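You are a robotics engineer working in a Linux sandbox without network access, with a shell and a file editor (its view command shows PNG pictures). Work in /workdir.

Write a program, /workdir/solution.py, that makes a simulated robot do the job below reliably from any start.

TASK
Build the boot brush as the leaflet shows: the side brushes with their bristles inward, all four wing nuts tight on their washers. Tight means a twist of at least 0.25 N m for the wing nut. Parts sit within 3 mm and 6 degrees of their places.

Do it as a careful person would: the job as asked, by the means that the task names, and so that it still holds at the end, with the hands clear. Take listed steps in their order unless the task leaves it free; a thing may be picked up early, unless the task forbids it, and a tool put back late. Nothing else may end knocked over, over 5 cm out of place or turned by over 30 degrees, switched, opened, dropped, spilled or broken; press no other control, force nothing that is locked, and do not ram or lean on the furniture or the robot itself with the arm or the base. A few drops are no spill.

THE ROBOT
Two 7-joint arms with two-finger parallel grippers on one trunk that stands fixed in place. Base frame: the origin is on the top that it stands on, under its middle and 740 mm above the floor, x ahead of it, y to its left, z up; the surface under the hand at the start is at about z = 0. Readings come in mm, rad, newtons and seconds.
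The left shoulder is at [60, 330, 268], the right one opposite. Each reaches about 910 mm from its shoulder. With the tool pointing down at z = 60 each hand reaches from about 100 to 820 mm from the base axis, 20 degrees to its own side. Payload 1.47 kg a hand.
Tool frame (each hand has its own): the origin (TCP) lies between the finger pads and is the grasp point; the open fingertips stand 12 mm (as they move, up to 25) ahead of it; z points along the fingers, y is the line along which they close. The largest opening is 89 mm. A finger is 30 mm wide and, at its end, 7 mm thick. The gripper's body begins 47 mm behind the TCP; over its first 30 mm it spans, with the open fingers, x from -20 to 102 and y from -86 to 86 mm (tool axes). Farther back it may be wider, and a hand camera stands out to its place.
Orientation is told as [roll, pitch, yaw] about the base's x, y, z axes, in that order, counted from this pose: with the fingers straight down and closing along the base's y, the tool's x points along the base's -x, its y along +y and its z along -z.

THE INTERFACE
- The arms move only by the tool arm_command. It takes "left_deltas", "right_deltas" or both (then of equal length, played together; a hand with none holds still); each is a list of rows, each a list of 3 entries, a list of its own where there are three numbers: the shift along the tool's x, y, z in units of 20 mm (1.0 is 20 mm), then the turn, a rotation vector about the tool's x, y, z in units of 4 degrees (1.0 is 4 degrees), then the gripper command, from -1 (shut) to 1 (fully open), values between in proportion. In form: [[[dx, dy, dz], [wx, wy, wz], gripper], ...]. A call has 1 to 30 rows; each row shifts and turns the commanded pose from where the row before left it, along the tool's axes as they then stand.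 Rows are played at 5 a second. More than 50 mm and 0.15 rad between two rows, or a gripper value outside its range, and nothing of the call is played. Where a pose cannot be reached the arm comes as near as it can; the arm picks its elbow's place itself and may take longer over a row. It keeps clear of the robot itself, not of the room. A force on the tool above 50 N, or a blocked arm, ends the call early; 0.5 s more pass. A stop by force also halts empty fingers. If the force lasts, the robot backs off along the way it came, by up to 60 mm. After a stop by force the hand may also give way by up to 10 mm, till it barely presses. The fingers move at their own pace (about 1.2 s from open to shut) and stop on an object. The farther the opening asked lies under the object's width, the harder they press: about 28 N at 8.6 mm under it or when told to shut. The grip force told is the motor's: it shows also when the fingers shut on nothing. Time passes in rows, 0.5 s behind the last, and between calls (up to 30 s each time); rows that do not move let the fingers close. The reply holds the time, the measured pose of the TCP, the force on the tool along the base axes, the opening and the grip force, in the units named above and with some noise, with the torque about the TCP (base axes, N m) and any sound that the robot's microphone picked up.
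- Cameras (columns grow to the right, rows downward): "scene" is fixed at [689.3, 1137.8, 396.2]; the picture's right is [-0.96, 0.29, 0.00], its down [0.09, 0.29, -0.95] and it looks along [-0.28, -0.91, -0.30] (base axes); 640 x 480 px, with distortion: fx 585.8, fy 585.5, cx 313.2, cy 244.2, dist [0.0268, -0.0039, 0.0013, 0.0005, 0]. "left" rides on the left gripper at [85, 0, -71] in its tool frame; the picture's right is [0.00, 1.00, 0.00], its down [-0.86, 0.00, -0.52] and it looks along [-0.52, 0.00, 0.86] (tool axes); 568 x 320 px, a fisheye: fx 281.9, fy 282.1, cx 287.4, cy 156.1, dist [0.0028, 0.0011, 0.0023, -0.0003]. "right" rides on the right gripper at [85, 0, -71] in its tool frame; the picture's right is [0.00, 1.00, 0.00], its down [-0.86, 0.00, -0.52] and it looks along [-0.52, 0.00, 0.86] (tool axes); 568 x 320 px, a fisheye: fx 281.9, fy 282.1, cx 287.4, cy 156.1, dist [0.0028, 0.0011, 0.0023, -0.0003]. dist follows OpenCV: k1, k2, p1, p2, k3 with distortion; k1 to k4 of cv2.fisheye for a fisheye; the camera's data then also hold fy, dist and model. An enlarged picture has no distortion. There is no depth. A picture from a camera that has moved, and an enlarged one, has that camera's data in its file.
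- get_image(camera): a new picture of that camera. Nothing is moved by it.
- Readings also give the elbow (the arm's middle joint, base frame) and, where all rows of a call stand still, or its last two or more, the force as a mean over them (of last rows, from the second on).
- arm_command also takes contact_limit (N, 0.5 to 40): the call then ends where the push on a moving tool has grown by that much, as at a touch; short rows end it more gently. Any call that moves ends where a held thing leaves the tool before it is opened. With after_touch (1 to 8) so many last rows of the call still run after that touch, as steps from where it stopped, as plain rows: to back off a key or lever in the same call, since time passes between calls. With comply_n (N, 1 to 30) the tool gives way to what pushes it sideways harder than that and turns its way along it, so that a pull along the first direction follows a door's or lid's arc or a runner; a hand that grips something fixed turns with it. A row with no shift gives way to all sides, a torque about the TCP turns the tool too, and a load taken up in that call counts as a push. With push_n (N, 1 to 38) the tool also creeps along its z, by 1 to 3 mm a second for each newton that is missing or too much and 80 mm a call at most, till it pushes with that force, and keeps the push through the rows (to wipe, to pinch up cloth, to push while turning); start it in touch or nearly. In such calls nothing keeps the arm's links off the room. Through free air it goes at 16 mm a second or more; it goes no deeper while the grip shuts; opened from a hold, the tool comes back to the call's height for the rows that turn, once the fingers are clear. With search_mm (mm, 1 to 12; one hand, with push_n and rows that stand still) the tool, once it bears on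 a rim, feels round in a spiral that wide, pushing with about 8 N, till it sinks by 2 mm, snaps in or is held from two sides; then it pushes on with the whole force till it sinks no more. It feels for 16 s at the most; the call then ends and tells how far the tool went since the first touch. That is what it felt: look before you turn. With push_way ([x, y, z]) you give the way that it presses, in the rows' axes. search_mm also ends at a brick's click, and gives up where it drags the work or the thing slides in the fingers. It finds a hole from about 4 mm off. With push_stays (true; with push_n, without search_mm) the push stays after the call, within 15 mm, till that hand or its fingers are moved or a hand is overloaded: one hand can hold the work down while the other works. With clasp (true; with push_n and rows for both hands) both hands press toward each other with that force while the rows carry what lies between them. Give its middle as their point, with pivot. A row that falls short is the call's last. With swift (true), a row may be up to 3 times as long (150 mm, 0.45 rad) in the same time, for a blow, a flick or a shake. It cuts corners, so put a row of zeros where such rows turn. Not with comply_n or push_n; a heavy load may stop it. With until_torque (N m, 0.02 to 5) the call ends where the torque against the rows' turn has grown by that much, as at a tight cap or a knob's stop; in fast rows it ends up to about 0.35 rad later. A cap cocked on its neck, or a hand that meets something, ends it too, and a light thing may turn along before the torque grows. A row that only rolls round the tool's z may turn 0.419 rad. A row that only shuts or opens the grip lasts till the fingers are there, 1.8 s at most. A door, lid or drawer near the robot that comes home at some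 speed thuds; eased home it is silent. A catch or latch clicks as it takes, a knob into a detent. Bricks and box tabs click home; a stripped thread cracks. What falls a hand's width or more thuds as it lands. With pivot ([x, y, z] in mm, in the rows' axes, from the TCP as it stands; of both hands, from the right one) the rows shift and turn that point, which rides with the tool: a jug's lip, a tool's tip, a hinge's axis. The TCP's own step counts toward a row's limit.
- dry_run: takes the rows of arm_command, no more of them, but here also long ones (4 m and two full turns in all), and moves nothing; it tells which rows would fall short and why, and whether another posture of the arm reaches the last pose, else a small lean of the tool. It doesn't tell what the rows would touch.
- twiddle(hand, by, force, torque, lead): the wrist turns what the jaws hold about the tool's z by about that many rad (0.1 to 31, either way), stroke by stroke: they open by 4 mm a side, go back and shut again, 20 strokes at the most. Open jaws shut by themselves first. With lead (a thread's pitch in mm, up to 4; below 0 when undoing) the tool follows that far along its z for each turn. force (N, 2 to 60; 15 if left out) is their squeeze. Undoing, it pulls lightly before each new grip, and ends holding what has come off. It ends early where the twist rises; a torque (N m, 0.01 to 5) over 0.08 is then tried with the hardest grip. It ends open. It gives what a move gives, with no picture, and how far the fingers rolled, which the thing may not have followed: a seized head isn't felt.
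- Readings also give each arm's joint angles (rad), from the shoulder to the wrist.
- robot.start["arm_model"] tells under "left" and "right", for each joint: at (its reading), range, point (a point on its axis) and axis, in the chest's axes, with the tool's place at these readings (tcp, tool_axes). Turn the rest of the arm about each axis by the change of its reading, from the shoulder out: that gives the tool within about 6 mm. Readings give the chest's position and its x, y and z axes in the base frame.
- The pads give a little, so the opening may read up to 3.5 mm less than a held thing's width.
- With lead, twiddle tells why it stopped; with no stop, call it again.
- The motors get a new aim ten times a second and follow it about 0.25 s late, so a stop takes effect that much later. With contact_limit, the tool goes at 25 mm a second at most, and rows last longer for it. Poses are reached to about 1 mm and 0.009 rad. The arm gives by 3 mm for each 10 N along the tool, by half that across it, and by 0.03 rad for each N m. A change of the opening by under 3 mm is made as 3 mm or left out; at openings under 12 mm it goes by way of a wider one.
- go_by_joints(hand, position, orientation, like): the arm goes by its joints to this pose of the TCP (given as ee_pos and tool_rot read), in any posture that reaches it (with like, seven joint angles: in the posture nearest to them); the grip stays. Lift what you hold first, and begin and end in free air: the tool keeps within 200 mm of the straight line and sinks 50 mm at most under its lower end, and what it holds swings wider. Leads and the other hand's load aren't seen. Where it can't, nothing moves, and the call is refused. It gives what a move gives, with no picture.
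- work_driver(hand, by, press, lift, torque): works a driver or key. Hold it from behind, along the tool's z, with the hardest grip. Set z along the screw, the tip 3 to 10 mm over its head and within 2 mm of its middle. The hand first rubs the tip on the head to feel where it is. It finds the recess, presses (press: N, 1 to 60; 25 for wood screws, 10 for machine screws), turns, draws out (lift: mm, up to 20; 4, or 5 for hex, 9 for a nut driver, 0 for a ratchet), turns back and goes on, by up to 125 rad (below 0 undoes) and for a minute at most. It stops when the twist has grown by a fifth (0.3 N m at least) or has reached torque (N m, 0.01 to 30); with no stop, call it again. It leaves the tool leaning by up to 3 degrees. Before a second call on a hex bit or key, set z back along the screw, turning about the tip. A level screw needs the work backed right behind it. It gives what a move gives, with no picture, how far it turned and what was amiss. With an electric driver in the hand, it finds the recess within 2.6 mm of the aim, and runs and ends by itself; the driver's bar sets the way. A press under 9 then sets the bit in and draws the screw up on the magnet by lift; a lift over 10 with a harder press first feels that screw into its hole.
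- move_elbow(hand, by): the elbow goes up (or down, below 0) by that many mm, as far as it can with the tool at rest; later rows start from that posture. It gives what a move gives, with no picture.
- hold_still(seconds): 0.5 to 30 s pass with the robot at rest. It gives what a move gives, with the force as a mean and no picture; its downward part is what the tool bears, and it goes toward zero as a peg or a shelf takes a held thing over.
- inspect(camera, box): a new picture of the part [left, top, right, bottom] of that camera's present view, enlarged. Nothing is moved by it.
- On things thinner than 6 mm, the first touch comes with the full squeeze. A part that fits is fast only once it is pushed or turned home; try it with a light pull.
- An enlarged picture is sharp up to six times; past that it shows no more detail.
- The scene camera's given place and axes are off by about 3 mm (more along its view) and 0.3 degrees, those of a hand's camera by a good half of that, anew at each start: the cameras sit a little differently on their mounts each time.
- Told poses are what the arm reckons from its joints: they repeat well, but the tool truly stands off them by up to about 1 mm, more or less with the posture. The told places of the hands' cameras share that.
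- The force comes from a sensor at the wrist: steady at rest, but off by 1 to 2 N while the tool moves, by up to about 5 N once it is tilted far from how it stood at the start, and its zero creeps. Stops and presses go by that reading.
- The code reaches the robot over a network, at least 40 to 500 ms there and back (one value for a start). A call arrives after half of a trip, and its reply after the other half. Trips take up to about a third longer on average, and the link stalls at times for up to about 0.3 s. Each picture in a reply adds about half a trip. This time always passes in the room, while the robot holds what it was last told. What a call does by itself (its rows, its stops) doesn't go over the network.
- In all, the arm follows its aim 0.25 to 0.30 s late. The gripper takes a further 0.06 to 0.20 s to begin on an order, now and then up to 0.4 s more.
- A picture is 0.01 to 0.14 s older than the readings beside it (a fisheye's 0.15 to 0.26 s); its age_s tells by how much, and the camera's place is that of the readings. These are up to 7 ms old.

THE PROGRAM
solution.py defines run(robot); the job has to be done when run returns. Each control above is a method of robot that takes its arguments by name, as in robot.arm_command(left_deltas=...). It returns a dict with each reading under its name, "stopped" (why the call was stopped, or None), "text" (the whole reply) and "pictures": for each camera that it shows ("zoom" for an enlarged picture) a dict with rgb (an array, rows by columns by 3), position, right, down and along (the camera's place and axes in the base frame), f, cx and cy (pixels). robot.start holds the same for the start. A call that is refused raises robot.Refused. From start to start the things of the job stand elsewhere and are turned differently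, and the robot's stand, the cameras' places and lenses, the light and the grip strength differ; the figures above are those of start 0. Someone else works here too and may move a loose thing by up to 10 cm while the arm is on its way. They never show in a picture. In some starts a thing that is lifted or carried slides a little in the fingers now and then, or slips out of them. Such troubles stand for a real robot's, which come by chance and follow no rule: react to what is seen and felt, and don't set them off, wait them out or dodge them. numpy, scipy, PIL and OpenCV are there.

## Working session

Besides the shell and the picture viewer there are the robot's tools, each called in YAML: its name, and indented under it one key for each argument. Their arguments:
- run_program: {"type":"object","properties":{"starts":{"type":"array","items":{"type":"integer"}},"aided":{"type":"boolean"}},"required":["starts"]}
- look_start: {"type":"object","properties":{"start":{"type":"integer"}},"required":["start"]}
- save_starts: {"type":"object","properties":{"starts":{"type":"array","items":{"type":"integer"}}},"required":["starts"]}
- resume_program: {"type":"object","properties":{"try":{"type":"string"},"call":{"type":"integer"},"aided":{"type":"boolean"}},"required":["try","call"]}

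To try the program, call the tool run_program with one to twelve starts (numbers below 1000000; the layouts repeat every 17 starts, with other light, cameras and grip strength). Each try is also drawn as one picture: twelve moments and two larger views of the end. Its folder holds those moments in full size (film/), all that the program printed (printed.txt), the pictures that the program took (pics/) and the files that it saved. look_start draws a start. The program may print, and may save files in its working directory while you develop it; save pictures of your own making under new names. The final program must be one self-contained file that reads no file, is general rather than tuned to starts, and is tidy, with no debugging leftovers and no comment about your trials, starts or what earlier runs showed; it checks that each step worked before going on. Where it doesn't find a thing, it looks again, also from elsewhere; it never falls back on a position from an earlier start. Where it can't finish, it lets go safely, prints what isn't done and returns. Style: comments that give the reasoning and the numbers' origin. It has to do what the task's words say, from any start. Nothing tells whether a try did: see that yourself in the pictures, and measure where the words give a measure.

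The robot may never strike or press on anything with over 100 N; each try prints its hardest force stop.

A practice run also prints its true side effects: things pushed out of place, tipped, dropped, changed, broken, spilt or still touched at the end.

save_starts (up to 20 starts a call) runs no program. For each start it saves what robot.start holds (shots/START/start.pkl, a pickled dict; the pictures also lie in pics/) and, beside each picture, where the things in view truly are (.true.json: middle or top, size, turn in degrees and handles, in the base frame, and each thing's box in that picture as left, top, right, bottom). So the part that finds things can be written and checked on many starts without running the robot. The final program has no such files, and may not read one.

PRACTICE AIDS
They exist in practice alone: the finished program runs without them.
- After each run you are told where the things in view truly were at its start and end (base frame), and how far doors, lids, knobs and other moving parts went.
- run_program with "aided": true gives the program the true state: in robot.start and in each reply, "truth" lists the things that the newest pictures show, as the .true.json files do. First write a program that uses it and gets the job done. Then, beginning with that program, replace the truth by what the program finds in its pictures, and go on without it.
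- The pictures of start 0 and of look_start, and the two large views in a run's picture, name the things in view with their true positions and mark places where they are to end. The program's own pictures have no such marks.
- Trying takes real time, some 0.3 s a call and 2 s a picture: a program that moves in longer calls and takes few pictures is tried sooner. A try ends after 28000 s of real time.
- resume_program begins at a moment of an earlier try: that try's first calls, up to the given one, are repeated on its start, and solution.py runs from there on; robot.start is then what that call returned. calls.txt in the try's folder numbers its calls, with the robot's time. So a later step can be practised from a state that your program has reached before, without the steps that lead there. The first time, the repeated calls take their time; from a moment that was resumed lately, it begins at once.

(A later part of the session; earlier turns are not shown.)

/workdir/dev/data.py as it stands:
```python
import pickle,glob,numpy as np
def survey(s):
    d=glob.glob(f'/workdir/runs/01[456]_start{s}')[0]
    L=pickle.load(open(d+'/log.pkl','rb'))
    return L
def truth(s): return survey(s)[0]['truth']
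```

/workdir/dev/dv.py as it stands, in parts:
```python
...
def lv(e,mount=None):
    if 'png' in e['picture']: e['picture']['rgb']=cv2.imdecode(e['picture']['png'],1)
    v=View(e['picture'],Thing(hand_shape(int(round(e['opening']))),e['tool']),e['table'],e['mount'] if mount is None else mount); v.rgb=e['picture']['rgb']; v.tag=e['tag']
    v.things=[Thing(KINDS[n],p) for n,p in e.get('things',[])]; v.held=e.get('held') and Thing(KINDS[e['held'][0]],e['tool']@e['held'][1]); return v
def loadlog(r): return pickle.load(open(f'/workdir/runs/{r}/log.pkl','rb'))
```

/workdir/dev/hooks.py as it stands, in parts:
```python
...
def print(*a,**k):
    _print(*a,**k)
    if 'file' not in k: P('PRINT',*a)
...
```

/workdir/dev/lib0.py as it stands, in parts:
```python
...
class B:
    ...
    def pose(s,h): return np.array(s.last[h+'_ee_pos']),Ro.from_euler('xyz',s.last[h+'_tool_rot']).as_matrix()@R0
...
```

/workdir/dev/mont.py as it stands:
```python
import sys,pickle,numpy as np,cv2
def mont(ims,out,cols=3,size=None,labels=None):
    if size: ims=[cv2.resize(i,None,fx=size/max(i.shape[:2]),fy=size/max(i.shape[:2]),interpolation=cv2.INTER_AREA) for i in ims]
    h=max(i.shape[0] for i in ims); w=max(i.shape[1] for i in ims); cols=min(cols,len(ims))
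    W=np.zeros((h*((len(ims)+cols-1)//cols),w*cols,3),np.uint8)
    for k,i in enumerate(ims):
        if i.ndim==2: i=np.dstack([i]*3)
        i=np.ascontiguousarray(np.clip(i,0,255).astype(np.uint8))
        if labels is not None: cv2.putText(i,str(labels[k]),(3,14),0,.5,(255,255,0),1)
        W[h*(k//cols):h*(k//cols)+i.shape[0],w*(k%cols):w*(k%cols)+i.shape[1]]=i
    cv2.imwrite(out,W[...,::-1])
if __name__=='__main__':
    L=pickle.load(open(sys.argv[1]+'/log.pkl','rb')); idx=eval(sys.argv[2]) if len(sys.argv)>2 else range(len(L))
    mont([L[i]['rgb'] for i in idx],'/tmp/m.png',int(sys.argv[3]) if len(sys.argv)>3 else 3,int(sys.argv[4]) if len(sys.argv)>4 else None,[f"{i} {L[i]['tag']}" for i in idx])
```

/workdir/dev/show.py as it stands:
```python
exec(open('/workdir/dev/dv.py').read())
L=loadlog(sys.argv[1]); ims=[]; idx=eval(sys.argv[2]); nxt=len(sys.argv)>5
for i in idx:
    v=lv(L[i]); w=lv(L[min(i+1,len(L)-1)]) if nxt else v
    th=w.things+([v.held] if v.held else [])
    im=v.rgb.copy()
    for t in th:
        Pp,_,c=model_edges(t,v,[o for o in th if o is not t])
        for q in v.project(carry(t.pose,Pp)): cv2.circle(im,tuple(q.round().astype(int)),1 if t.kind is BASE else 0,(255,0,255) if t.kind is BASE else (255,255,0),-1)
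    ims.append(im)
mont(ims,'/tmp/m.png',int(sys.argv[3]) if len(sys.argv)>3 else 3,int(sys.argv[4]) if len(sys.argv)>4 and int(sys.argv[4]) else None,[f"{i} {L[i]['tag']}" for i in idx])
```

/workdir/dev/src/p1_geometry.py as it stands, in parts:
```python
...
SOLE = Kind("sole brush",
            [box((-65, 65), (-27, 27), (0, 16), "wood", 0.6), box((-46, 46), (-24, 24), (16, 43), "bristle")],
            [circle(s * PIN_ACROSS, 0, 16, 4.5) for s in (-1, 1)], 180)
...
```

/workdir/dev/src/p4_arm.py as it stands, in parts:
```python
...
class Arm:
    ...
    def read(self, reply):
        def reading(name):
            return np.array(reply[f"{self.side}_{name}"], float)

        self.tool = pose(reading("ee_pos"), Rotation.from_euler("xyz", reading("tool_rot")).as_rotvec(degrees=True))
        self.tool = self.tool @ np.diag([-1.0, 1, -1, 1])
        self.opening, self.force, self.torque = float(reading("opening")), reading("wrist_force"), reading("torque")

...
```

```bash
cd /workdir && f() { sed 's/  */ /g' | cut -c1-${1:-200}; }; grep UNDO runs/023_start22/trace.txt; echo; for s in 20 25 27; do echo "--- $s"; grep -B6 "PRINT Trying again: the fingers did not\|PRINT.*not seen in the hand" runs/023_start$s/trace.txt | grep -v "hold at\|ease" | f 170; done; echo; sed -n 373,383p runs/023_start27/trace.txt | f 150
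```

```text
[982 1557s] UNDO [-0.09, -0.04, -0.04, -0.01, 0.02, 0.06, -0.27, -0.35, -0.29, -0.09, -0.07, -0.14, -0.03, -0.05, -0.06]
[1006 1590s] UNDO [-0.1, -0.08, -0.04, -0.01, 0.0, 0.07, -0.15, -0.54, -0.39, -0.4, -0.24, -0.22, -0.21, -0.14, -0.13]

--- 20
[114 214s] fit seen_at #23 base [-0.26 -0.62 0. ] [ 0. -0. -0.08] 1.00 [0.62 0.99]
[114 214s] fit on_seat #23 sole brush [-0.42 -0.38 2.51] [0.04 0.14 0.06] 1.00 [0.86 0. ]
[114 214s] seen_at sole brush [-0.42 -0.38 2.51] [0.04 0.14 0.06]
[116 214s] ===== scraper left pick [527. 499. 43.] wind 125 tilt 10 worth 10.0 g [ 0. 0. 43.09] seat [100. 0.] wind 139 worth 10.0
[121 226s] settled [ 0.48 0. -0.02] [-0.11 0.31 -0.02]
[122 230s] sink [75. 4.] False at [526.9 499.3 42.9] e [-0.49 0.48 -0.83] [ 0.25 0.11 -0.01] F [ 0. -0.3 0.2] T [0.03 0. 0. ] op 18.5
[123 232s] PRINT Trying again: the fingers did not close on the scraper.
--
[605 943s] dry: right hand would fall short: row 9, 10, 11, 12, 13, 14 (row 9: the arm would meet the other arm; short by 10.0 mm and 0.035 rad; no clear posture reac
[606 943s] dry: right hand would fall short: row 18, 19, 20, 21, 22 (row 18: the arm would meet the other arm; short by 18.0 mm and 0.14 rad; another posture of the a
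[607 943s] dry: right hand would fall short: row 10, 11, 12, 13, 14, 15 (row 10: the arm would meet the other arm; short by 31.0 mm and 0.14 rad; no clear posture rea
[609 943s] ===== washer right pick [138. 187. 30.] wind 294 tilt 15 worth 9.7 g [14.53 0. 29.77] seat [-95. -92.] wind 174 worth 10.0
[614 974s] settled [-0.18 -0.63 0.54] [0.01 0.01 0.38]
[615 978s] sink [75. 4.] False at [137.4 188. 29.8] e [-1.94 -0.93 -1.61] [-0.22 0.15 1.56] F [ 0.2 -0.8 0.6] T [ 0.08 -0.01 -0.02] op 36.4
[616 980s] PRINT Trying again: the fingers did not close on the washer.
--- 25
[549 716s] dry: right hand would fall short: row 15, 16, 17, 18, 19 (row 15: the arm would meet the other arm; short by 23.0 mm and 0.052 rad; no clear posture reache
[550 716s] dry: right hand would fall short: row 25, 26, 27, 28, 29, 30 (row 25: the arm would meet the other arm; short by 16.0 mm and 0.105 rad; no clear posture re
[551 716s] dry: right hand would fall short: row 14, 15, 16, 17, 18, 19 (row 14: the arm would meet the other arm; short by 19.0 mm and 0.017 rad; no clear posture re
[553 716s] ===== washer right pick [138. 171. 30.] wind 174 tilt 15 worth 10.0 g [14.53 0. 29.77] seat [-95. 92.] wind 173 worth 10.0
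[558 726s] settled [-0.35 0.32 -0.33] [-0.01 0.07 0.02]
[559 730s] sink [75. 4.] False at [138.6 169.4 29.8] e [-1.39 -1.29 -0.73] [-0.09 -0.01 0.17] F [-0.6 0. 0.1] T [ 0.01 -0.11 -0.03] op 36.5
[560 731s] PRINT Trying again: the fingers did not close on the washer.
--- 27
[174 296s] fit on_seat #31 scraper [-0.56 0. 1.62] [-0.02 0.15 0.11] 0.98 [1. 0.]
[174 296s] seen_at scraper [-0.56 0. 1.62] [-0.02 0.15 0.11]
[176 296s] ===== spacer right pick [334. 57. 49.] wind 41 tilt 20 worth 9.3 g [16.65 0. 48.9 ] seat [-95. -92.] wind 135 worth 6.3
[182 313s] settled [-0.13 -0.42 0.7 ] [-0.2 -0.12 -0.07]
[183 317s] sink [75. 4.] False at [333. 57.5 48.6] e [ 0.48 -0.64 0.36] [-0.49 -0.28 -0.18] F [ 0.4 -0.3 -0.2] T [ 0.05 0.06 -0.02] op 31.9
[185 318s] fit in_hand #33 spacer [ 0.33 -0.13 -0. ] [0. 0. 0.] 0.70 [0.88 0.8 ]
[185 318s] PRINT Trying again: the spacer is not seen in the hand as it was taken.
--
[590 936s] stop: ['stops so far: 1']
[591 937s] stop: ['stops so far: 1']
[591 937s] settled [-0.33 -0.53 0.5 ] [ 0.11 -0.1 0.01]
[592 941s] stop: ['stops so far: 1']
[592 941s] sink [75. 4.] False at [ 37.7 133.7 29.8] e [-0.14 -0.34 0.04] [-0.07 0.07 -0.05] F [ 0. -0.3 0.2] T [0.03 0.01 0.02] op 36.5
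[593 943s] stop: stopped in row 1 (right hand): the held thing left the tool; the comma ['stops so far: 1']
[593 943s] PRINT Trying again: the fingers did not close on the washer.

[516 874s] PRINT Trying again: the right arm fell short of its aim.
[518 880s] sink [55 4] False at [ 34.2 147.6 33.1] e [-0.71 -0.18 -0.1 ] [-0.06 -0.06 0. ] F [ 0.3 -0.2 0.1] T [0.01 0.09 0.02] op 22.8
[519 883s] stop: stopped in row 9 (right hand): the force on the tool changed by as muc []
[519 883s] sink [8 3 1] True at [ 34.6 148.1 27.8] e [-0. 0. 0.] [-0. 0. -0.] F [-0.1 -0.1 0.8] T [0. 0.03 0.02] op 22.8
[523 888s] dry: right hand would fall short: row 8, 9, 10, 11, 12, 13, 14, 15, 16 (row 8: the arm would meet the other arm; short by 38.0 mm and 0.122
[524 888s] dry: right hand would fall short: row 8, 9, 10, 11, 12, 13, 14, 15, 16, 17, 18, 19, 20 (row 8: the arm would meet the other arm; short by 2
[525 888s] dry: right hand would fall short: row 8, 9, 10, 11, 12, 13, 14, 15, 16 (row 8: the arm would meet the other arm; short by 39.0 mm and 0.087
[526 888s] dry: right hand would fall short: row 8, 9, 10, 11, 12, 13, 14, 15, 16, 17, 18, 19, 20, 21, 22, 23, 24 (row 8: the arm would meet the other
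[527 888s] dry: right hand would fall short: row 8, 9, 10, 11, 12, 13, 14, 15, 16, 17 (row 8: the arm would meet the other arm; short by 37.0 mm and 0
[528 896s] stop: stopped in row 24 (right hand): the arm was blocked; the commanded pos ['the right forearm leant on something, up to 19 N', 'stops so
[528 896s] PRINT Trying again: the right arm stopped: stopped in row 24 (right hand): the arm was blocked; the commanded pose is now the measured one.
```

```bash
cd /workdir && cat > /tmp/c.py <<'E'
exec(open('/workdir/dev/dv.py').read())
L=loadlog('023_start21'); v=lv(L[-1])
print([(t.kind.name,t.pose[:3,3].round()) for t in v.things if t.kind is SOLE])
for i in range(14,24): print(i,L[i]['tag'],[p[:2,3].round() for n,p in L[i]['things'] if n=='sole brush'])
E
python3 /tmp/c.py; python3 dev/show.py 023_start21 '[12,13,16,17,18,22]' 3 450 next
```

```text
[('sole brush', array([409., 252.,  22.])), ('sole brush', array([240., 113.,  -0.]))]
14 look_at [array([472., 431.]), array([239., 114.])]
15 look_at [array([472., 431.]), array([239., 115.])]
16 take [array([472., 431.]), array([238., 115.])]
17 look_at [array([238., 115.]), array([471., 430.])]
18 take [array([497., 385.]), array([240., 113.])]
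19 take [array([240., 113.]), array([496., 385.])]
20 sight [array([240., 113.])]
21 seen_at [array([240., 113.])]
22 look_at [array([409., 253.]), array([240., 113.])]
23 look_at [array([409., 253.]), array([240., 113.])]
```

View /tmp/m.png

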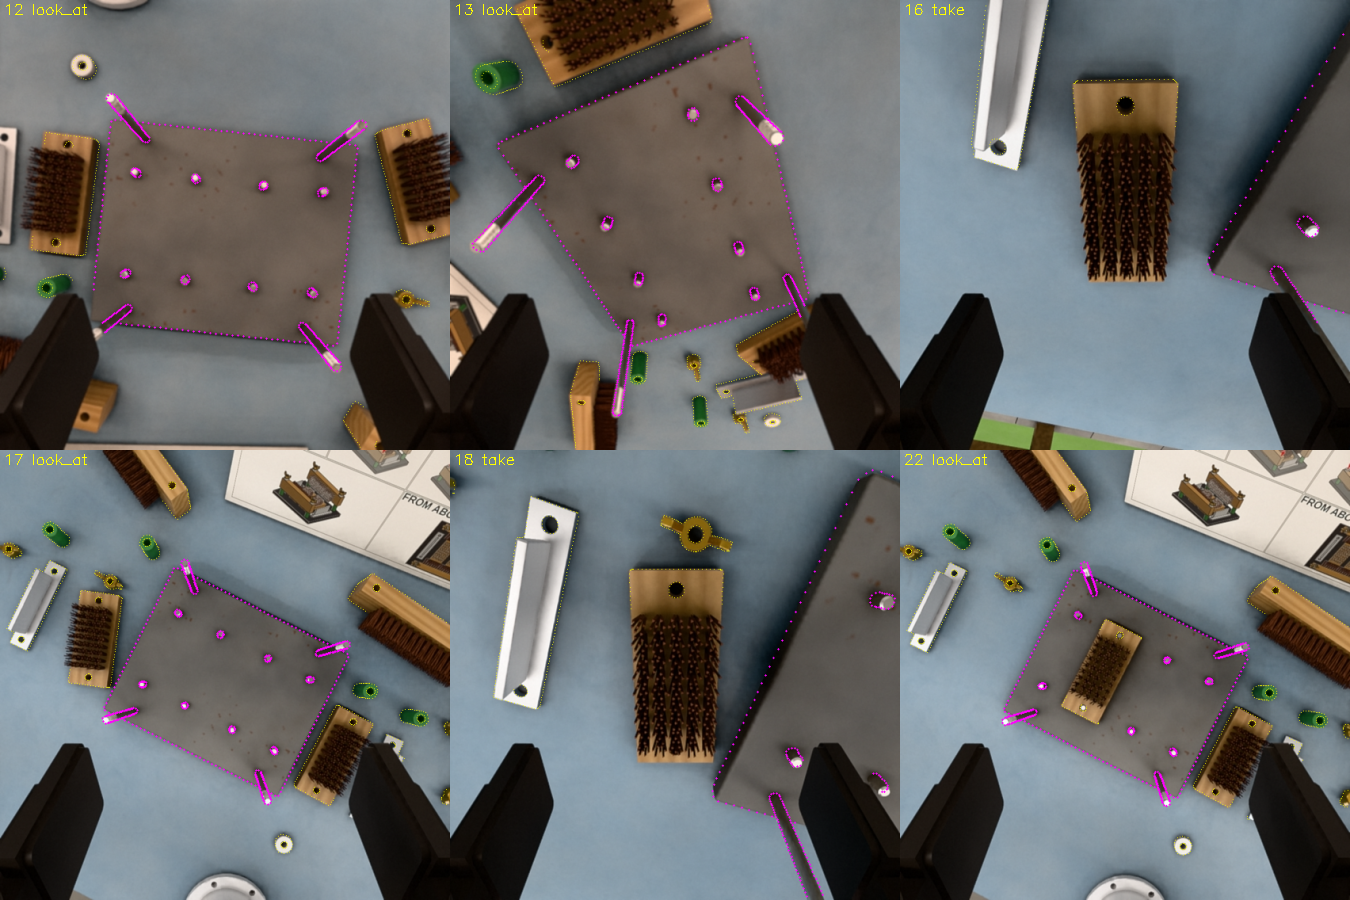

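View /workdir/runs/023_start27/film.png

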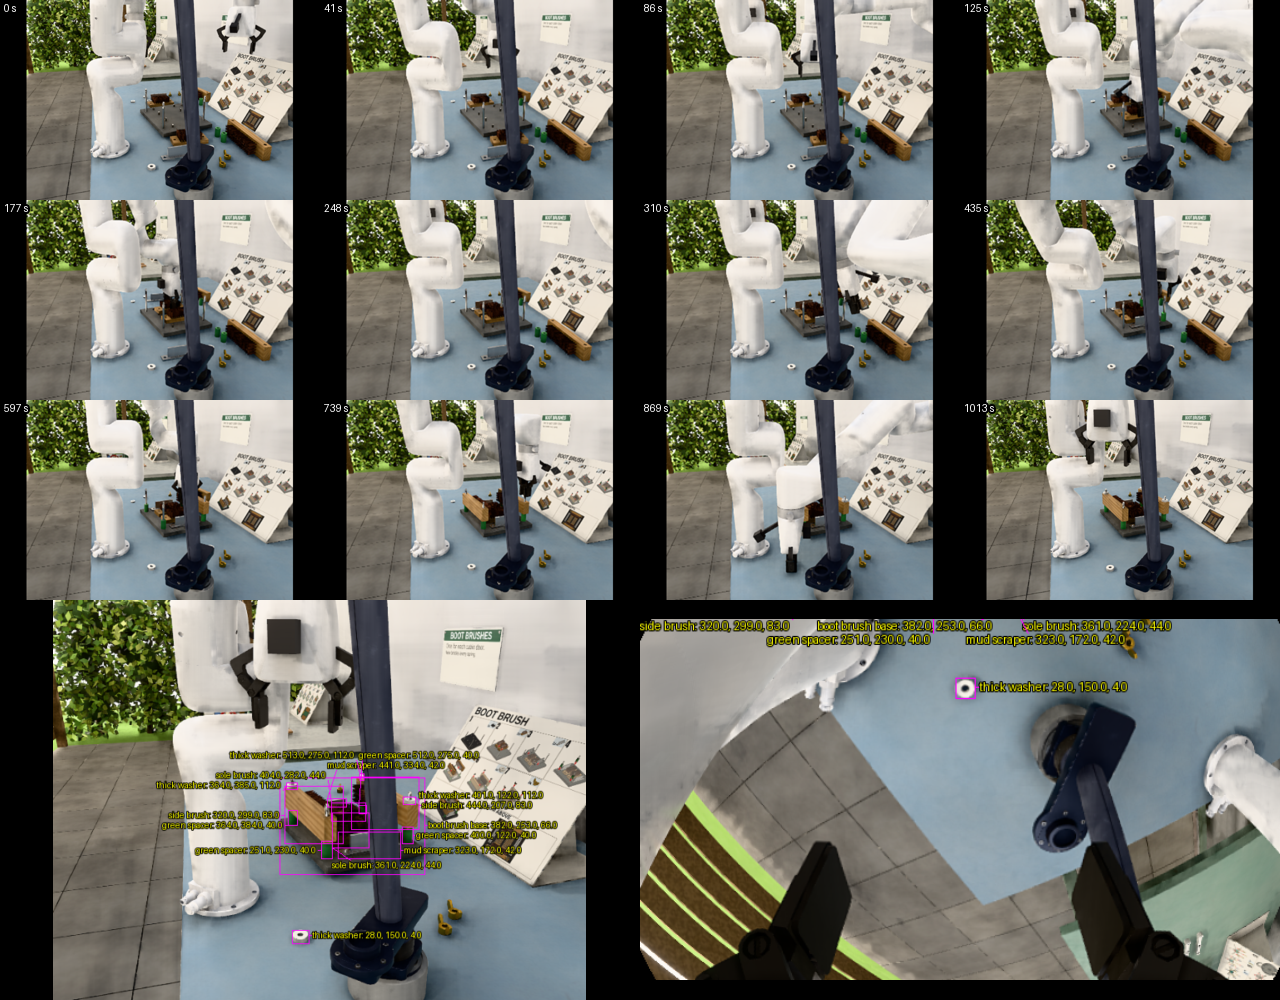

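```bash
cd /workdir && python3 - <<'E'
import pickle,glob,numpy as np
np.set_printoptions(precision=2,suppress=True)
print(glob.glob('shots/*')[:3])
d=pickle.load(open(glob.glob('shots/*/start.pkl')[0],'rb'))
for k in('left','right'):
    m=d['arm_model'][k]; print(k,{a:np.array(b).round(2).tolist() for a,b in m.items()})
E
grep -h "dry:" runs/0[12]*/trace.txt | grep -o "(row [0-9]*: [a-zA-Z' ]*" | sed 's/(row [0-9]*: //' | sort | uniq -c
```

```text
['shots/3', 'shots/8', 'shots/5']
      1 the arm would meet the o
    284 the arm would meet the other arm
     30 the arm would meet the robot's bodyTraceback (most recent call last):
  File "<stdin>", line 6, in <module>
numpy._core._exceptions._UFuncOutputCastingError: Cannot cast ufunc 'multiply' output from dtype('float64') to dtype('bool') with casting rule 'same_kind'
```

```bash
cd /workdir; wc -l dev/src/*.py; cat dev/src/p1_geometry.py dev/src/p4_arm.py
```

```text
  250 dev/src/p1_geometry.py
  247 dev/src/p2_vision.py
  194 dev/src/p3_finding.py
  209 dev/src/p4_arm.py
   89 dev/src/p5_plan.py
   77 dev/src/p6_nut.py
  371 dev/src/p7_job.py
 1437 total
"""Builds the boot brush in the leaflet's order with two arms.

Every part has a small solid model.  The hand cameras find the parts by colour
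and fit those models to the edges in the pictures: on the table before a grasp,
in the fingers before a part is lowered, and on the base afterwards.

Lengths are in mm, forces in N, angles in degrees unless a name says otherwise.
A pose is a 4 x 4 matrix.
"""
import itertools
from collections import namedtuple
from functools import cached_property, lru_cache

import cv2
import numpy as np
from scipy import ndimage
from scipy.spatial import ConvexHull
from scipy.spatial.transform import Rotation


class Setback(Exception):
    """A step did not work out as planned."""


# --------------------------------------------------------------------------
# Poses and solids
# --------------------------------------------------------------------------

def pose(shift=(0, 0, 0), turn=(0, 0, 0)):
    """The pose with this shift and this rotation vector."""
    matrix = np.eye(4)
    matrix[:3, :3] = Rotation.from_rotvec(turn, degrees=True).as_matrix()
    matrix[:3, 3] = shift
    return matrix


def upright(x, y, z=0.0, yaw=0.0):
    return pose((x, y, z), (0, 0, yaw))


def inverse(matrix):
    return np.linalg.inv(matrix)


def carry(matrix, points):
    return np.asarray(points, float) @ matrix[:3, :3].T + matrix[:3, 3]


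def rotation_of(matrix):
    return Rotation.from_matrix(matrix[:3, :3]).as_rotvec(degrees=True)


def heading(matrix):
    """The yaw of a pose, read from its y axis, which a tilt of the hand leaves level."""
    return np.degrees(np.arctan2(-matrix[0, 1], matrix[1, 1]))


def nudged(matrix, step):
    """The pose shifted and turned about its own origin by six numbers in its own axes."""
    return matrix @ pose(step[:3], step[3:])


def apart(a, b):
    """How far two poses differ: (distance, angle)."""
    return np.linalg.norm(a[:3, 3] - b[:3, 3]), np.linalg.norm(rotation_of(inverse(a) @ b))


def wrapped(angle, period=360.0):
    return (angle + period / 2) % period - period / 2


class Solid:
    """A convex body, given by its corners, with the colour class that it shows."""

    def __init__(self, corners, colour=None):
        hull = ConvexHull(corners)
        self.corners = hull.points[hull.vertices]
        self.planes = np.unique(hull.equations.round(5), axis=0)
        self.colour = colour

    def gap(self, points):
        """Distance from each point to the body, never overrated; negative inside."""
        return (points @ self.planes[:, :3].T + self.planes[:, 3]).max(1)

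    def crossing(self, eye, points, swell=0.0):
        """Where each ray enters the body (0 at the eye, 1 at the point); inf if it misses."""
        height = self.planes[:, :3] @ eye + self.planes[:, 3] - swell
        rate = (points - eye) @ self.planes[:, :3].T
        when = -height / np.where(np.abs(rate) < 1e-9, 1e-9, rate)
        enter = np.where(rate <= -1e-9, when, -np.inf).max(1)
        leave = np.where(rate > -1e-9, when, np.inf).min(1)
        return np.where((enter < leave) & (leave > 0), enter, np.inf)

    def skin(self):
        """Points on the surface, about 4 mm from each other."""
        axes = [np.linspace(low, high, int((high - low) // 4) + 2) for low, high in zip(self.corners.min(0), self.corners.max(0))]
        grid = np.stack(np.meshgrid(*axes), -1).reshape(-1, 3)
        return np.vstack([self.corners[::4], grid[np.abs(self.gap(grid)) < 2]])

    def outline(self, eye):
        """The corners on the silhouette as seen from eye, clockwise in a picture."""
        ahead = self.corners.mean(0) - eye
        right = np.cross(ahead, np.eye(3)[np.argmin(np.abs(ahead))])
        down = np.cross(ahead, right)
        rays = self.corners - eye
        flat = np.c_[rays @ right / np.linalg.norm(right), rays @ down / np.linalg.norm(down)]
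        return self.corners[ConvexHull(flat / (rays @ ahead)[:, None]).vertices]


def box(xs, ys, zs, colour=None, bevel=0.0):
    corners = np.array(list(itertools.product(xs, ys, zs)), float)
    inward = np.sign(corners.mean(0) - corners) * bevel
    return Solid(np.vstack([corners + inward * (1 - axis) for axis in np.eye(3)]), colour)


def circle(x, y, z, radius, sides=32):
    angle = np.arange(sides) * 2 * np.pi / sides
    return np.c_[x + radius * np.cos(angle), y + radius * np.sin(angle), np.full(sides, float(z))]


def cylinder(x, y, zs, radius, colour=None, bevel=0.0):
    levels = [(zs[0], radius - bevel), (zs[0] + bevel, radius), (zs[1] - bevel, radius), (zs[1], radius - bevel)]
    return Solid(np.vstack([circle(x, y, z, r) for z, r in levels]), colour)


def along_loop(corners, spacing):
    """Evenly spaced points on a closed polygon, with the way it runs at each."""
    sides = np.roll(corners, -1, 0) - corners
    lengths = np.linalg.norm(sides, axis=1)
    ends = np.cumsum(lengths)
    count = int(np.clip(ends[-1] / spacing, 16, 160))
    at = (np.arange(count) + 0.5) * ends[-1] / count
    side = np.searchsorted(ends, at)
    ways = sides[side] / lengths[side, None]
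    return corners[side] + ways * (at - ends[side] + lengths[side])[:, None], ways


# --------------------------------------------------------------------------
# The parts.  Sizes were measured in hand-camera pictures.  A part's origin is
# the middle of its underside, x runs along it and z up.
# --------------------------------------------------------------------------

class Kind:
    """What all parts of one sort share.

    solids: the bodies, whose silhouettes are fitted (all but the ragged bristles).
    rims: closed curves that show as edges inside the silhouette.
    symmetry: the turn about z after which it looks the same; 0 if it is round.
    """

    def __init__(self, name, solids, rims, symmetry):
        self.name, self.solids, self.rims, self.symmetry = name, solids, rims, symmetry
        self.corners = np.vstack([solid.corners for solid in solids])
        self.height = self.corners[:, 2].max()
        self.radius = np.linalg.norm(self.corners[:, :2], axis=1).max()

    @cached_property
    def skin(self):
        return np.vstack([solid.skin() for solid in self.solids])


class Thing:
    """One part, or the hand's own fingers, at a pose."""

    def __init__(self, kind, where):
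        self.kind, self.pose = kind, where
        self.score = 0.5                                  # how clearly it was seen, 0 to 1

    def on(self, frame):
        """The same thing, with its pose taken as given in that frame."""
        return Thing(self.kind, frame @ self.pose)

    @property
    def middle(self):
        return carry(self.pose, (0, 0, self.kind.height / 2))

    def gap(self, points):
        local = carry(inverse(self.pose), points)
        return np.min([solid.gap(local) for solid in self.kind.solids], axis=0)


PLATE_TOP, PIN_TOP, STUD_TOP = 22.0, 34.0, 131.3
SOLE_AT, SCRAPER_AT, PIN_ACROSS = 36.0, 100.0, 54.0      # pins: along and across the plate
STUD_ALONG, STUD_ACROSS = 95.0, 92.0
PINS = [(s * u, t * PIN_ACROSS) for u in (SOLE_AT, SCRAPER_AT) for s in (-1, 1) for t in (-1, 1)]
STUDS = [(s * STUD_ALONG, t * STUD_ACROSS) for s in (-1, 1) for t in (-1, 1)]

WING = ((7, 2), (15, 6), (19.7, 12), (19.7, 21), (19, 21.9), (14, 21.9), (7, 10))      # outline as (x, z)

BASE = Kind("base",
            [box((-135, 135), (-110, 110), (8, PLATE_TOP), "grey", 1.3)]
            + [cylinder(x, y, (PLATE_TOP, PIN_TOP), 3.9, "steel", 0.9) for x, y in PINS]
            + [cylinder(x, y, (PLATE_TOP, STUD_TOP), 3.9, "steel", 0.9) for x, y in STUDS],
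            [], 180)
STUD = Kind("stud", [cylinder(0, 0, (PLATE_TOP, STUD_TOP), 4, "steel", 1)], [circle(0, 0, STUD_TOP, 3)], 0)
SOLE = Kind("sole brush",
            [box((-65, 65), (-27, 27), (0, 16), "wood", 0.6), box((-46, 46), (-24, 24), (16, 43), "bristle")],
            [circle(s * PIN_ACROSS, 0, 16, 4.5) for s in (-1, 1)], 180)
SCRAPER = Kind("scraper",
               [box((-65, 65), (-13, 13), (0, 6), "steel", 0.5), box((-45, 45), (-3, 3), (6, 40), "steel", 0.7)],
               [circle(s * PIN_ACROSS, 0, 6, 4.5) for s in (-1, 1)], 180)
SPACER = Kind("spacer", [cylinder(0, 0, (0, 36), 10, "green", 0.7)], [circle(0, 0, 36, 5.5)], 0)
SIDE = Kind("side brush",                                # its bristles point along +y
            [box((-110, 110), (-13, 13), (0, 50), "wood", 0.6), box((-77, 77), (13, 42), (6, 44), "bristle")],
            [circle(s * STUD_ALONG, 0, 50, 4.5) for s in (-1, 1)], 360)
WASHER = Kind("washer", [cylinder(0, 0, (0, 8), 12, "steel", 0.7)], [circle(0, 0, 7, 4.5)], 0)
NUT = Kind("wing nut",
           [cylinder(0, 0, (0, 12), 9, "brass", 0.7)]
           + [Solid([(s * x, y, z) for x, z in WING for y in (-2.4, 2.4)], "brass") for s in (-1, 1)],
           [circle(0, 0, 11.3, 4.4)], 180)


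# --------------------------------------------------------------------------
# The hand, in its tool frame
# --------------------------------------------------------------------------

FULL_OPENING = 88.8
LOOK_DOWN = 31.1                                         # the tilt at which the camera looks straight down
CAMERA = pose((85, 0, -71), (0, -LOOK_DOWN, 0)) @ pose(turn=(0, 0, 90))      # axes: right, down, along


def fingertip(opening):
    """How far the fingertips stand ahead of the TCP: they swing on 52 mm links."""
    return np.sqrt(52.0 ** 2 - (opening / 2 - 9.7) ** 2) - 26.7


@lru_cache(maxsize=None)
def hand_shape(opening):
    """The fingers, their links, the gripper's body and the camera at a (whole) opening."""
    half, tip = opening / 2, fingertip(opening)
    body = [(s * x, t * 52, z) for x, z in ((22, -46), (38, -110), (38, -190)) for s in (-1, 1) for t in (-1, 1)]
    camera = [(x, y, z) for x, z in ((71, -80), (94, -64), (107, -88), (84, -102)) for y in (-14, 14)]
    solids = [Solid(body), Solid(camera), box((-57, -30), (-16, 16), (-122, -84))]
    for s in (-1, 1):
        link = ((half - 2, tip - 38), (half + 17, tip - 36), (half + 47, tip - 74), (half + 40, tip - 88), (half / 2, tip - 66))
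        solids += [box((-15, 15), (s * half, s * (half + 7)), (tip - 38, tip)),
                   box((-9, 9), (s * half, s * (half + 14)), (tip - 38, tip - 10)),
                   Solid([(x, s * y, z) for y, z in link for x in (-15, 15)])]
    return Kind("hand", solids, [], 360)


def hand_pose(position, yaw, tilt=0.0):
    """The tool pointing down, turned by yaw and with its fingers tilted toward its camera's side."""
    return pose(position, (0, 0, yaw)) @ np.diag([-1.0, 1, -1, 1]) @ pose(turn=(0, tilt, 0))


def tilt_of(tool):
    return np.degrees(np.arcsin(tool[2, 0]))


# --------------------------------------------------------------------------
# The arms
# --------------------------------------------------------------------------

TRAVEL_Z = 245.0        # of the TCP: the bottom of a carried side brush clears the wing nuts by 60 mm
ROW_SHIFT, ROW_TURN = 40.0, 7.5                          # per row, a little under what a row may do
FULL_STRETCH = 635.0    # shoulder to wrist; the elbow is straight at 649
LEAST_STRETCH = 160.0   # and folds onto itself at 130
LIGHT_PUSH = 4.0        # twice as much tilts a washer in the fingers
WRIST_STOP = 25.0       # the last joint ends where the camera faces the shoulder; keep this far from there


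def steps_to(start, goal, stride=ROW_SHIFT, twist=ROW_TURN):
    """The poses of a straight move, one per row."""
    distance, angle = apart(start, goal)
    count = int(max(1, np.ceil(distance / stride), np.ceil(angle / twist)))
    turn = rotation_of(inverse(start) @ goal)
    path = []
    for share in np.arange(1, count + 1) / count:
        step = start @ pose(turn=turn * share)
        step[:3, 3] = start[:3, 3] + (goal[:3, 3] - start[:3, 3]) * share
        path.append(step)
    return path


def raised(tool, by):
    return upright(0, 0, by) @ tool


def at_height(tool, z):
    return raised(tool, z - tool[2, 3])


class Arm:
    """One arm.  Rows are steps from the commanded pose, so that pose is kept here as the aim."""

    def __init__(self, robot, side):
        self.robot, self.side = robot, side
        self.shoulder = np.add(robot.start["arm_model"][side]["point"][0], robot.start["chest position"])
        self.read(robot.start)
        self.aim, self.asked = self.tool, self.opening
        self.table = None                                 # the table's colour in this hand's camera
        self.mount = np.zeros(6)                          # how the camera sits off its told place

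    def read(self, reply):
        def reading(name):
            return np.array(reply[f"{self.side}_{name}"], float)

        self.tool = pose(reading("ee_pos"), Rotation.from_euler("xyz", reading("tool_rot")).as_rotvec(degrees=True))
        self.tool = self.tool @ np.diag([-1.0, 1, -1, 1])
        self.opening, self.force, self.torque = float(reading("opening")), reading("wrist_force"), reading("torque")

    # -- what the arm can do

    def bearing(self, position):
        return np.degrees(np.arctan2(*(np.asarray(position)[1::-1] - self.shoulder[1::-1])))

    def wind(self, tool):
        """How far the wrist is wound from its stop, 0 to 360."""
        return (heading(tool) - self.bearing(tool[:3, 3])) % 360

    def stretch(self, tool):
        """The distance from the shoulder to the wrist, which lies 247 behind the TCP and 76 beside its axis."""
        shoulder = carry(inverse(tool), self.shoulder) + (0, 0, 247)
        return np.hypot(np.hypot(shoulder[0], shoulder[1]) - 76, shoulder[2])

    def suits(self, tool):
        return WRIST_STOP <= self.wind(tool) <= 360 - WRIST_STOP and LEAST_STRETCH < self.stretch(tool) < FULL_STRETCH

    def drawn_in(self, tool):
        """The pose, moved level toward the shoulder until it is in reach."""
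        for _ in range(40):
            if self.stretch(tool) < FULL_STRETCH:
                break
            inward = self.shoulder[:2] - tool[:2, 3]
            tool = upright(*(4 * inward / np.linalg.norm(inward))) @ tool
        return tool

    def swing(self, start, goal):
        """The poses of a move in which the wrist turns the way round that avoids its stop."""
        shift = goal[:3, 3] - start[:3, 3]
        turn = self.wind(goal) - self.wind(start) + wrapped(self.bearing(goal[:3, 3]) - self.bearing(start[:3, 3]))
        leans = [rotation_of(upright(0, 0, 0, -heading(end)) @ end @ np.diag([-1.0, 1, -1, 1])) for end in (start, goal)]
        angle = np.hypot(turn, np.linalg.norm(leans[1] - leans[0]))
        count = int(max(1, np.ceil(np.linalg.norm(shift) / ROW_SHIFT), np.ceil(angle / ROW_TURN)))
        return [pose(start[:3, 3] + shift * share, (0, 0, heading(start) + turn * share))
                @ pose(turn=leans[0] + (leans[1] - leans[0]) * share) @ np.diag([-1.0, 1, -1, 1])
                for share in np.arange(1, count + 1) / count]

    def route(self, start, goal):
        """Up to the travel height, across, and straight down."""
        top = max(TRAVEL_Z, goal[2, 3])
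        leave = self.drawn_in(at_height(start, max(top, start[2, 3])))
        arrive = self.drawn_in(at_height(goal, top))
        return steps_to(start, leave) + [*map(self.drawn_in, self.swing(leave, arrive))] + steps_to(arrive, goal)

    def rows(self, path):
        moves = [inverse(a) @ b for a, b in zip([self.aim, *path], path)]
        grip = float(np.clip(2 * self.asked / FULL_OPENING - 1, -1, 1))
        return [[(move[:3, 3] / 20).tolist(), (rotation_of(move) / 4).tolist(), grip] for move in moves]

    def can_follow(self, path):
        """Asks the robot, which also knows its own body, whether it could follow the path."""
        picks = np.unique(np.linspace(0, len(path) - 1, 30).round().astype(int))
        reply = self.robot.dry_run(**{f"{self.side}_deltas": self.rows([path[i] for i in picks])})
        return "fall short" not in reply["text"]

    # -- moving

    def play(self, path, **options):
        """Plays the poses as rows; returns why the robot stopped early, or None."""
        for first in range(0, len(path), 30):
            part = path[first:first + 30]
            reply = self.robot.arm_command(**{f"{self.side}_deltas": self.rows(part)}, **options)
            self.read(reply)
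            self.aim = part[-1]
            distance, angle = apart(self.aim, self.tool)
            if reply["stopped"]:
                self.aim = self.tool                      # the robot goes on from where it came to
                return reply["stopped"]
            if distance > 10 or angle > 5 or ("out of reach" in reply["text"] and distance > 2.5):
                self.aim = self.tool
                raise Setback(f"the {self.side} arm fell short of its aim")
        return None

    def follow(self, path):
        """A move through free air, with a row at rest to let the arm arrive."""
        stopped = self.play(path + path[-1:])
        if stopped:
            raise Setback(f"the {self.side} arm stopped: {stopped}")

    def go(self, goal):
        self.follow(self.route(self.aim, goal))

    def shift(self, goal, stride=ROW_SHIFT):
        self.follow(steps_to(self.aim, goal, stride))

    def rise(self, z=TRAVEL_Z):
        if self.aim[2, 3] < z - 1:
            self.shift(self.drawn_in(at_height(self.aim, z)))

    def settle(self, goal):
        """Goes to a pose nearby and trims the aim by what the readings still lack.

        The joints stick by about half a mm, so a full correction would only hunt to and fro.
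        """
        self.shift(goal)
        for _ in range(2):
            lack = inverse(self.tool) @ goal
            if np.linalg.norm(lack[:3, 3]) < 0.6 and np.linalg.norm(rotation_of(lack)) < 0.25:
                break
            self.shift(self.aim @ pose(0.7 * lack[:3, 3], 0.7 * rotation_of(lack)))

    def sink(self, depth, limit, stride=5.0):
        """Goes straight down until something resists with that force; tells whether something did."""
        goal = raised(self.aim, -depth)
        return self.play(steps_to(self.aim, goal, stride) + [goal], contact_limit=limit) is not None

    def hold(self, goal):
        """A small step and a rest, after which the force and torque read are steady means."""
        return self.play([goal] * 3)

    def ease(self, depth, unloaded):
        """Creeps down under a light push and gives way to what pushes sideways; tells whether it got that deep.

        So the bevels of pin and hole lead a part in from 2 mm off, without tilting it in the fingers.
        unloaded: the force and torque that were read with the part hanging free.
        """
        goal, heights = self.tool[2, 3] - depth, []
        while self.tool[2, 3] > goal:
            force, torque = self.force - unloaded[0], self.torque - unloaded[1]
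            heights.append(self.tool[2, 3])
            if len(heights) > 6 and heights[-7] - heights[-1] < 0.4 or len(heights) > 40:
                return False
            # The arm gives by 0.3 mm per N along the tool, 0.15 across it and 1.7 degrees per N m.
            shift = np.clip((0.25 * force[0], 0.25 * force[1], 0.3 * (force[2] - LIGHT_PUSH)), -1.2, 1.2)
            here = upright(*self.aim[:3, 3])
            self.hold(here @ upright(*shift, np.clip(1.7 * torque[2], -0.4, 0.4)) @ inverse(here) @ self.aim)
        return True

    def grip(self, opening):
        self.asked = float(np.clip(opening, 0, FULL_OPENING))
        return self.play([self.aim])

    def rest(self, seconds=0.6):
        """Stands still, after which the force and torque are steady means."""
        self.read(self.robot.hold_still(seconds=seconds))

    # -- looking

    def hand(self):
        return Thing(hand_shape(int(np.clip(round(self.opening), 0, 89))), self.tool)

    def viewpoint(self, target, distance, wind, tilt):
        """The hand's pose from which the camera looks at the target from that far."""
        tool = hand_pose(target, 0)
        for _ in range(4):
            tool = hand_pose((0, 0, 0), self.bearing(tool[:3, 3]) + wind, tilt)
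            tool[:3, 3] = target - carry(tool @ CAMERA, (0, 0, distance))
        return tool

    def look(self):
        """A picture of the largest square in view that the gripper's body stays out of."""
        picture = self.robot.inspect(camera=self.side, box=[135, 0, 439, 304])["pictures"]["zoom"]
        if self.table is None:
            self.table = table_colour(picture["rgb"])
        return View(picture, self.hand(), self.table, self.mount)
```

```bash
cd /workdir; cat dev/src/p5_plan.py dev/src/p6_nut.py
```

```text
# --------------------------------------------------------------------------
# Choosing a grasp
# --------------------------------------------------------------------------

SPACER_AT, SIDE_AT, WASHER_AT, NUT_AT = 22.0, 58.0, 108.0, 116.0      # the stack on a stud: heights of the undersides

# The leaflet's steps, each with the seats of its parts in the base's frame.
STEPS = ((SOLE, [upright(s * SOLE_AT, 0, PLATE_TOP, 90) for s in (-1, 1)]),
         (SCRAPER, [upright(s * SCRAPER_AT, 0, PLATE_TOP, 90) for s in (-1, 1)]),
         (SPACER, [upright(x, y, SPACER_AT) for x, y in STUDS]),
         (SIDE, [upright(0, -STUD_ACROSS, SIDE_AT), upright(0, STUD_ACROSS, SIDE_AT, 180)]),
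         (WASHER, [upright(x, y, WASHER_AT) for x, y in STUDS]),
         (NUT, [upright(x, y, NUT_AT) for x, y in STUDS]))

PICK_ROOM, RELEASE_ROOM = 12.0, 6.0                      # the opening over the part's width
LOOK_ABOVE = 100.0      # this far above its grasp, the camera has a part and its neighbours in view
HOVER = 45.0            # a held part this far above the pins or studs leaves them in view
PALM = 46.0             # behind the TCP

Grasp = namedtuple("Grasp", "tool width cost")           # the tool's pose in the part's frame
Stop = namedtuple("Stop", "arm grasp target turn tool worth")      # where the hand takes or leaves a part


def grasps(kind):
    """The ways to hold a part.  The fingers close across it; the cost ranks them."""
    def grasp(width, lowest, tilt=0, along=0, across=0, cost=0):
        sin, cos = np.sin(np.radians(tilt)), np.cos(np.radians(tilt))
        tip = fingertip(width)
        if kind.radius < 50:                              # a small part goes by the lower corner of a tilted pad
            along -= tip * sin + 8 * np.sign(tilt)
        position = (-along, across, lowest + tip * cos + 15 * abs(sin))
        return Grasp(hand_pose(position, 0, tilt), width, cost + abs(tilt) / 10)

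    if kind is SOLE:                                     # by its block, just high enough to clear its neighbour's
        return [grasp(54, 7, tilt, along, cost=abs(along) / 8) for tilt in (0, 10) for along in (0, -15, 15)]
    if kind is SCRAPER:                                  # by its blade; a tilt lifts the camera over the studs
        return [grasp(6, 16, tilt, along, cost=abs(along) / 8) for tilt in (0, 10, 20, 30) for along in (0, -15)]
    if kind is SIDE:                                     # over block and bristles, off the middle so that one end is in view
        near = [grasp(55, 15, tilt, 22, across) for tilt in (0, 15) for across in (14.5, -14.5)]
        return [way if way.tool[1, 3] > 0 else way._replace(tool=upright(0, 0, 0, 180) @ way.tool) for way in near]
    if kind is SPACER:                                   # by its top, as the stud comes up between the fingers
        return [grasp(20, 24), grasp(20, 20, 20, cost=3)]
    width = 24 if kind is WASHER else 18                 # a nut by its hub, with the wings between the fingers
    return [grasp(width, 2.5), grasp(width, 1.5, 15, cost=4)]


def turns(kind):
    """The turns about z that make no difference to a part on the table."""
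    return np.arange(0, 360, kind.symmetry or 15)


def release_height(kind, grasp, seat):
    """The height of the part's underside when it is let go: a spacer slides the last bit by itself."""
    return max(seat[2, 3], STUD_TOP + 6 - PALM - grasp.tool[2, 3]) if kind is SPACER else seat[2, 3]


def worth(arm, tool, room):
    """Ranks a pose of the hand: by its clearance up to 10 mm, then by how easy it is for the arm."""
    stretch = arm.stretch(tool)
    return min(room, 10) - max(stretch - 590, 220 - stretch, 0) / 20 - ((arm.wind(tool) - 180) / 150) ** 4


def picks(bench, arms, kind, ways):
    """Every way in which a hand could take one of the loose parts."""
    for thing in bench.lying(kind):
        obstacles = bench.obstacles(thing.middle, but=thing)
        for grasp, turn in itertools.product(ways, turns(kind)):
            tool = thing.pose @ upright(0, 0, 0, turn) @ grasp.tool
            able = [arm for arm in arms if arm.suits(tool) and arm.suits(raised(tool, LOOK_ABOVE))]
            room = clearance(tool, grasp.width + PICK_ROOM, obstacles) if able else 0
            for arm in able if room > 1 else ():
                yield Stop(arm, grasp, thing, turn, tool, worth(arm, tool, room) + 5 * thing.score)


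def places(bench, arms, kind, ways, seats):
    """Every way in which a hand could put a part on one of the free seats."""
    for seat in seats:
        where = bench.base.pose @ seat
        obstacles = bench.obstacles(where[:3, 3])
        for arm, grasp in itertools.product(arms, ways):
            wound = arm.bearing(where[:3, 3]) + FIRST_WIND - heading(where)
            for turn in [wound] if kind is NUT else turns(kind):
                tool = at_height(where, release_height(kind, grasp, seat)) @ upright(0, 0, 0, turn) @ grasp.tool
                if arm.suits(tool) and arm.suits(arm.drawn_in(at_height(tool, TRAVEL_Z))):
                    room = clearance(tool, grasp.width + RELEASE_ROOM, obstacles)
                    if room > 0:
                        yield Stop(arm, grasp, seat, turn, tool, worth(arm, tool, room))


# --------------------------------------------------------------------------
# Turning a wing nut down
# --------------------------------------------------------------------------

PITCH = 1.25            # M8
THREAD_AT = 124.0       # a nut slides this far down its stud before the thread takes
FIRST_WIND, LAST_WIND = 325.0, 45.0                      # the wrist's range; screwing on unwinds it
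WINGS_CLEAR = 52.0      # the opening at which the fingers pass round the 40 mm wings
HUB_HOLD = 2.5 + fingertip(18)                           # the TCP over a nut's underside, with the pads on its hub
TIGHT = 0.42            # N m, well over the 0.25 asked; the pads are forced open from about 0.8 on


class Screwing:
    """Turns one nut with the wrist, half a turn at a time, after which the wings lie as before.

    The hand holds the nut by its hub, on its stud.
    """

    def __init__(self, arm):
        self.arm, self.axis, self.z = arm, arm.tool[:2, 3], arm.tool[2, 3]

    def travel_left(self):
        return max(self.z - HUB_HOLD - NUT_AT, 0)

    def room(self):
        """How far the wrist can still turn."""
        return self.arm.wind(self.arm.aim) - LAST_WIND

    def turn(self, angle, per_row, **options):
        """Turns about the stud, clockwise from above if the angle is positive, and follows the thread down."""
        count = int(np.ceil(abs(angle) / per_row))
        drop = min(max(angle, 0) / 360 * PITCH, self.travel_left())
        self.z -= drop
        centre = upright(*self.axis)
        return self.arm.play([centre @ upright(0, 0, -drop * share, -angle * share) @ inverse(centre) @ self.arm.aim
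                              for share in np.arange(1, count + 1) / count], **options)

    def stroke(self, angle):
        """One stroke; tells whether the nut has met its washer.  A stop comes 0.3 s late, so the last are slow."""
        stopped = self.turn(angle, 20 if self.travel_left() > 2 else 6, until_torque=0.25)
        self.axis = (self.axis + self.arm.tool[:2, 3]) / 2            # the stud draws the hand toward its true axis
        return stopped or self.arm.torque[2] > 0.15

    def regrip(self):
        """Lets go, winds back by half a turn and takes the hub again."""
        arm = self.arm
        arm.grip(WINGS_CLEAR)
        if self.turn(-180, 22.5):
            raise Setback("the hand caught on the wing nut")
        lack = np.append(self.axis, self.z) - arm.tool[:3, 3]
        arm.shift(hand_pose(arm.aim[:3, 3] + 0.6 * lack, heading(arm.aim)))
        self.close()

    def close(self):
        self.arm.grip(0)
        if not 15 < self.arm.opening < 26:
            raise Setback("the fingers did not close on the wing nut's hub")

    def tighten(self):
        """Turns on in small steps and reads the twist at rest; tells whether it got to TIGHT."""
        while self.room() > -15:
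            self.turn(2 if self.arm.torque[2] > 0.1 else 4, 2)
            self.arm.hold(self.arm.aim)
            if self.arm.torque[2] > TIGHT:
                return True
        return False

    def run(self):
        self.close()
        self.arm.play([raised(self.arm.aim, -1.2)])       # the thread takes under the light push that this makes
        for _ in range(22):                               # the nut seats after a little over six turns
            if self.stroke(max(self.room(), 1)) and self.tighten():
                return
            self.regrip()
        raise Setback("the wing nut does not get tight")
```

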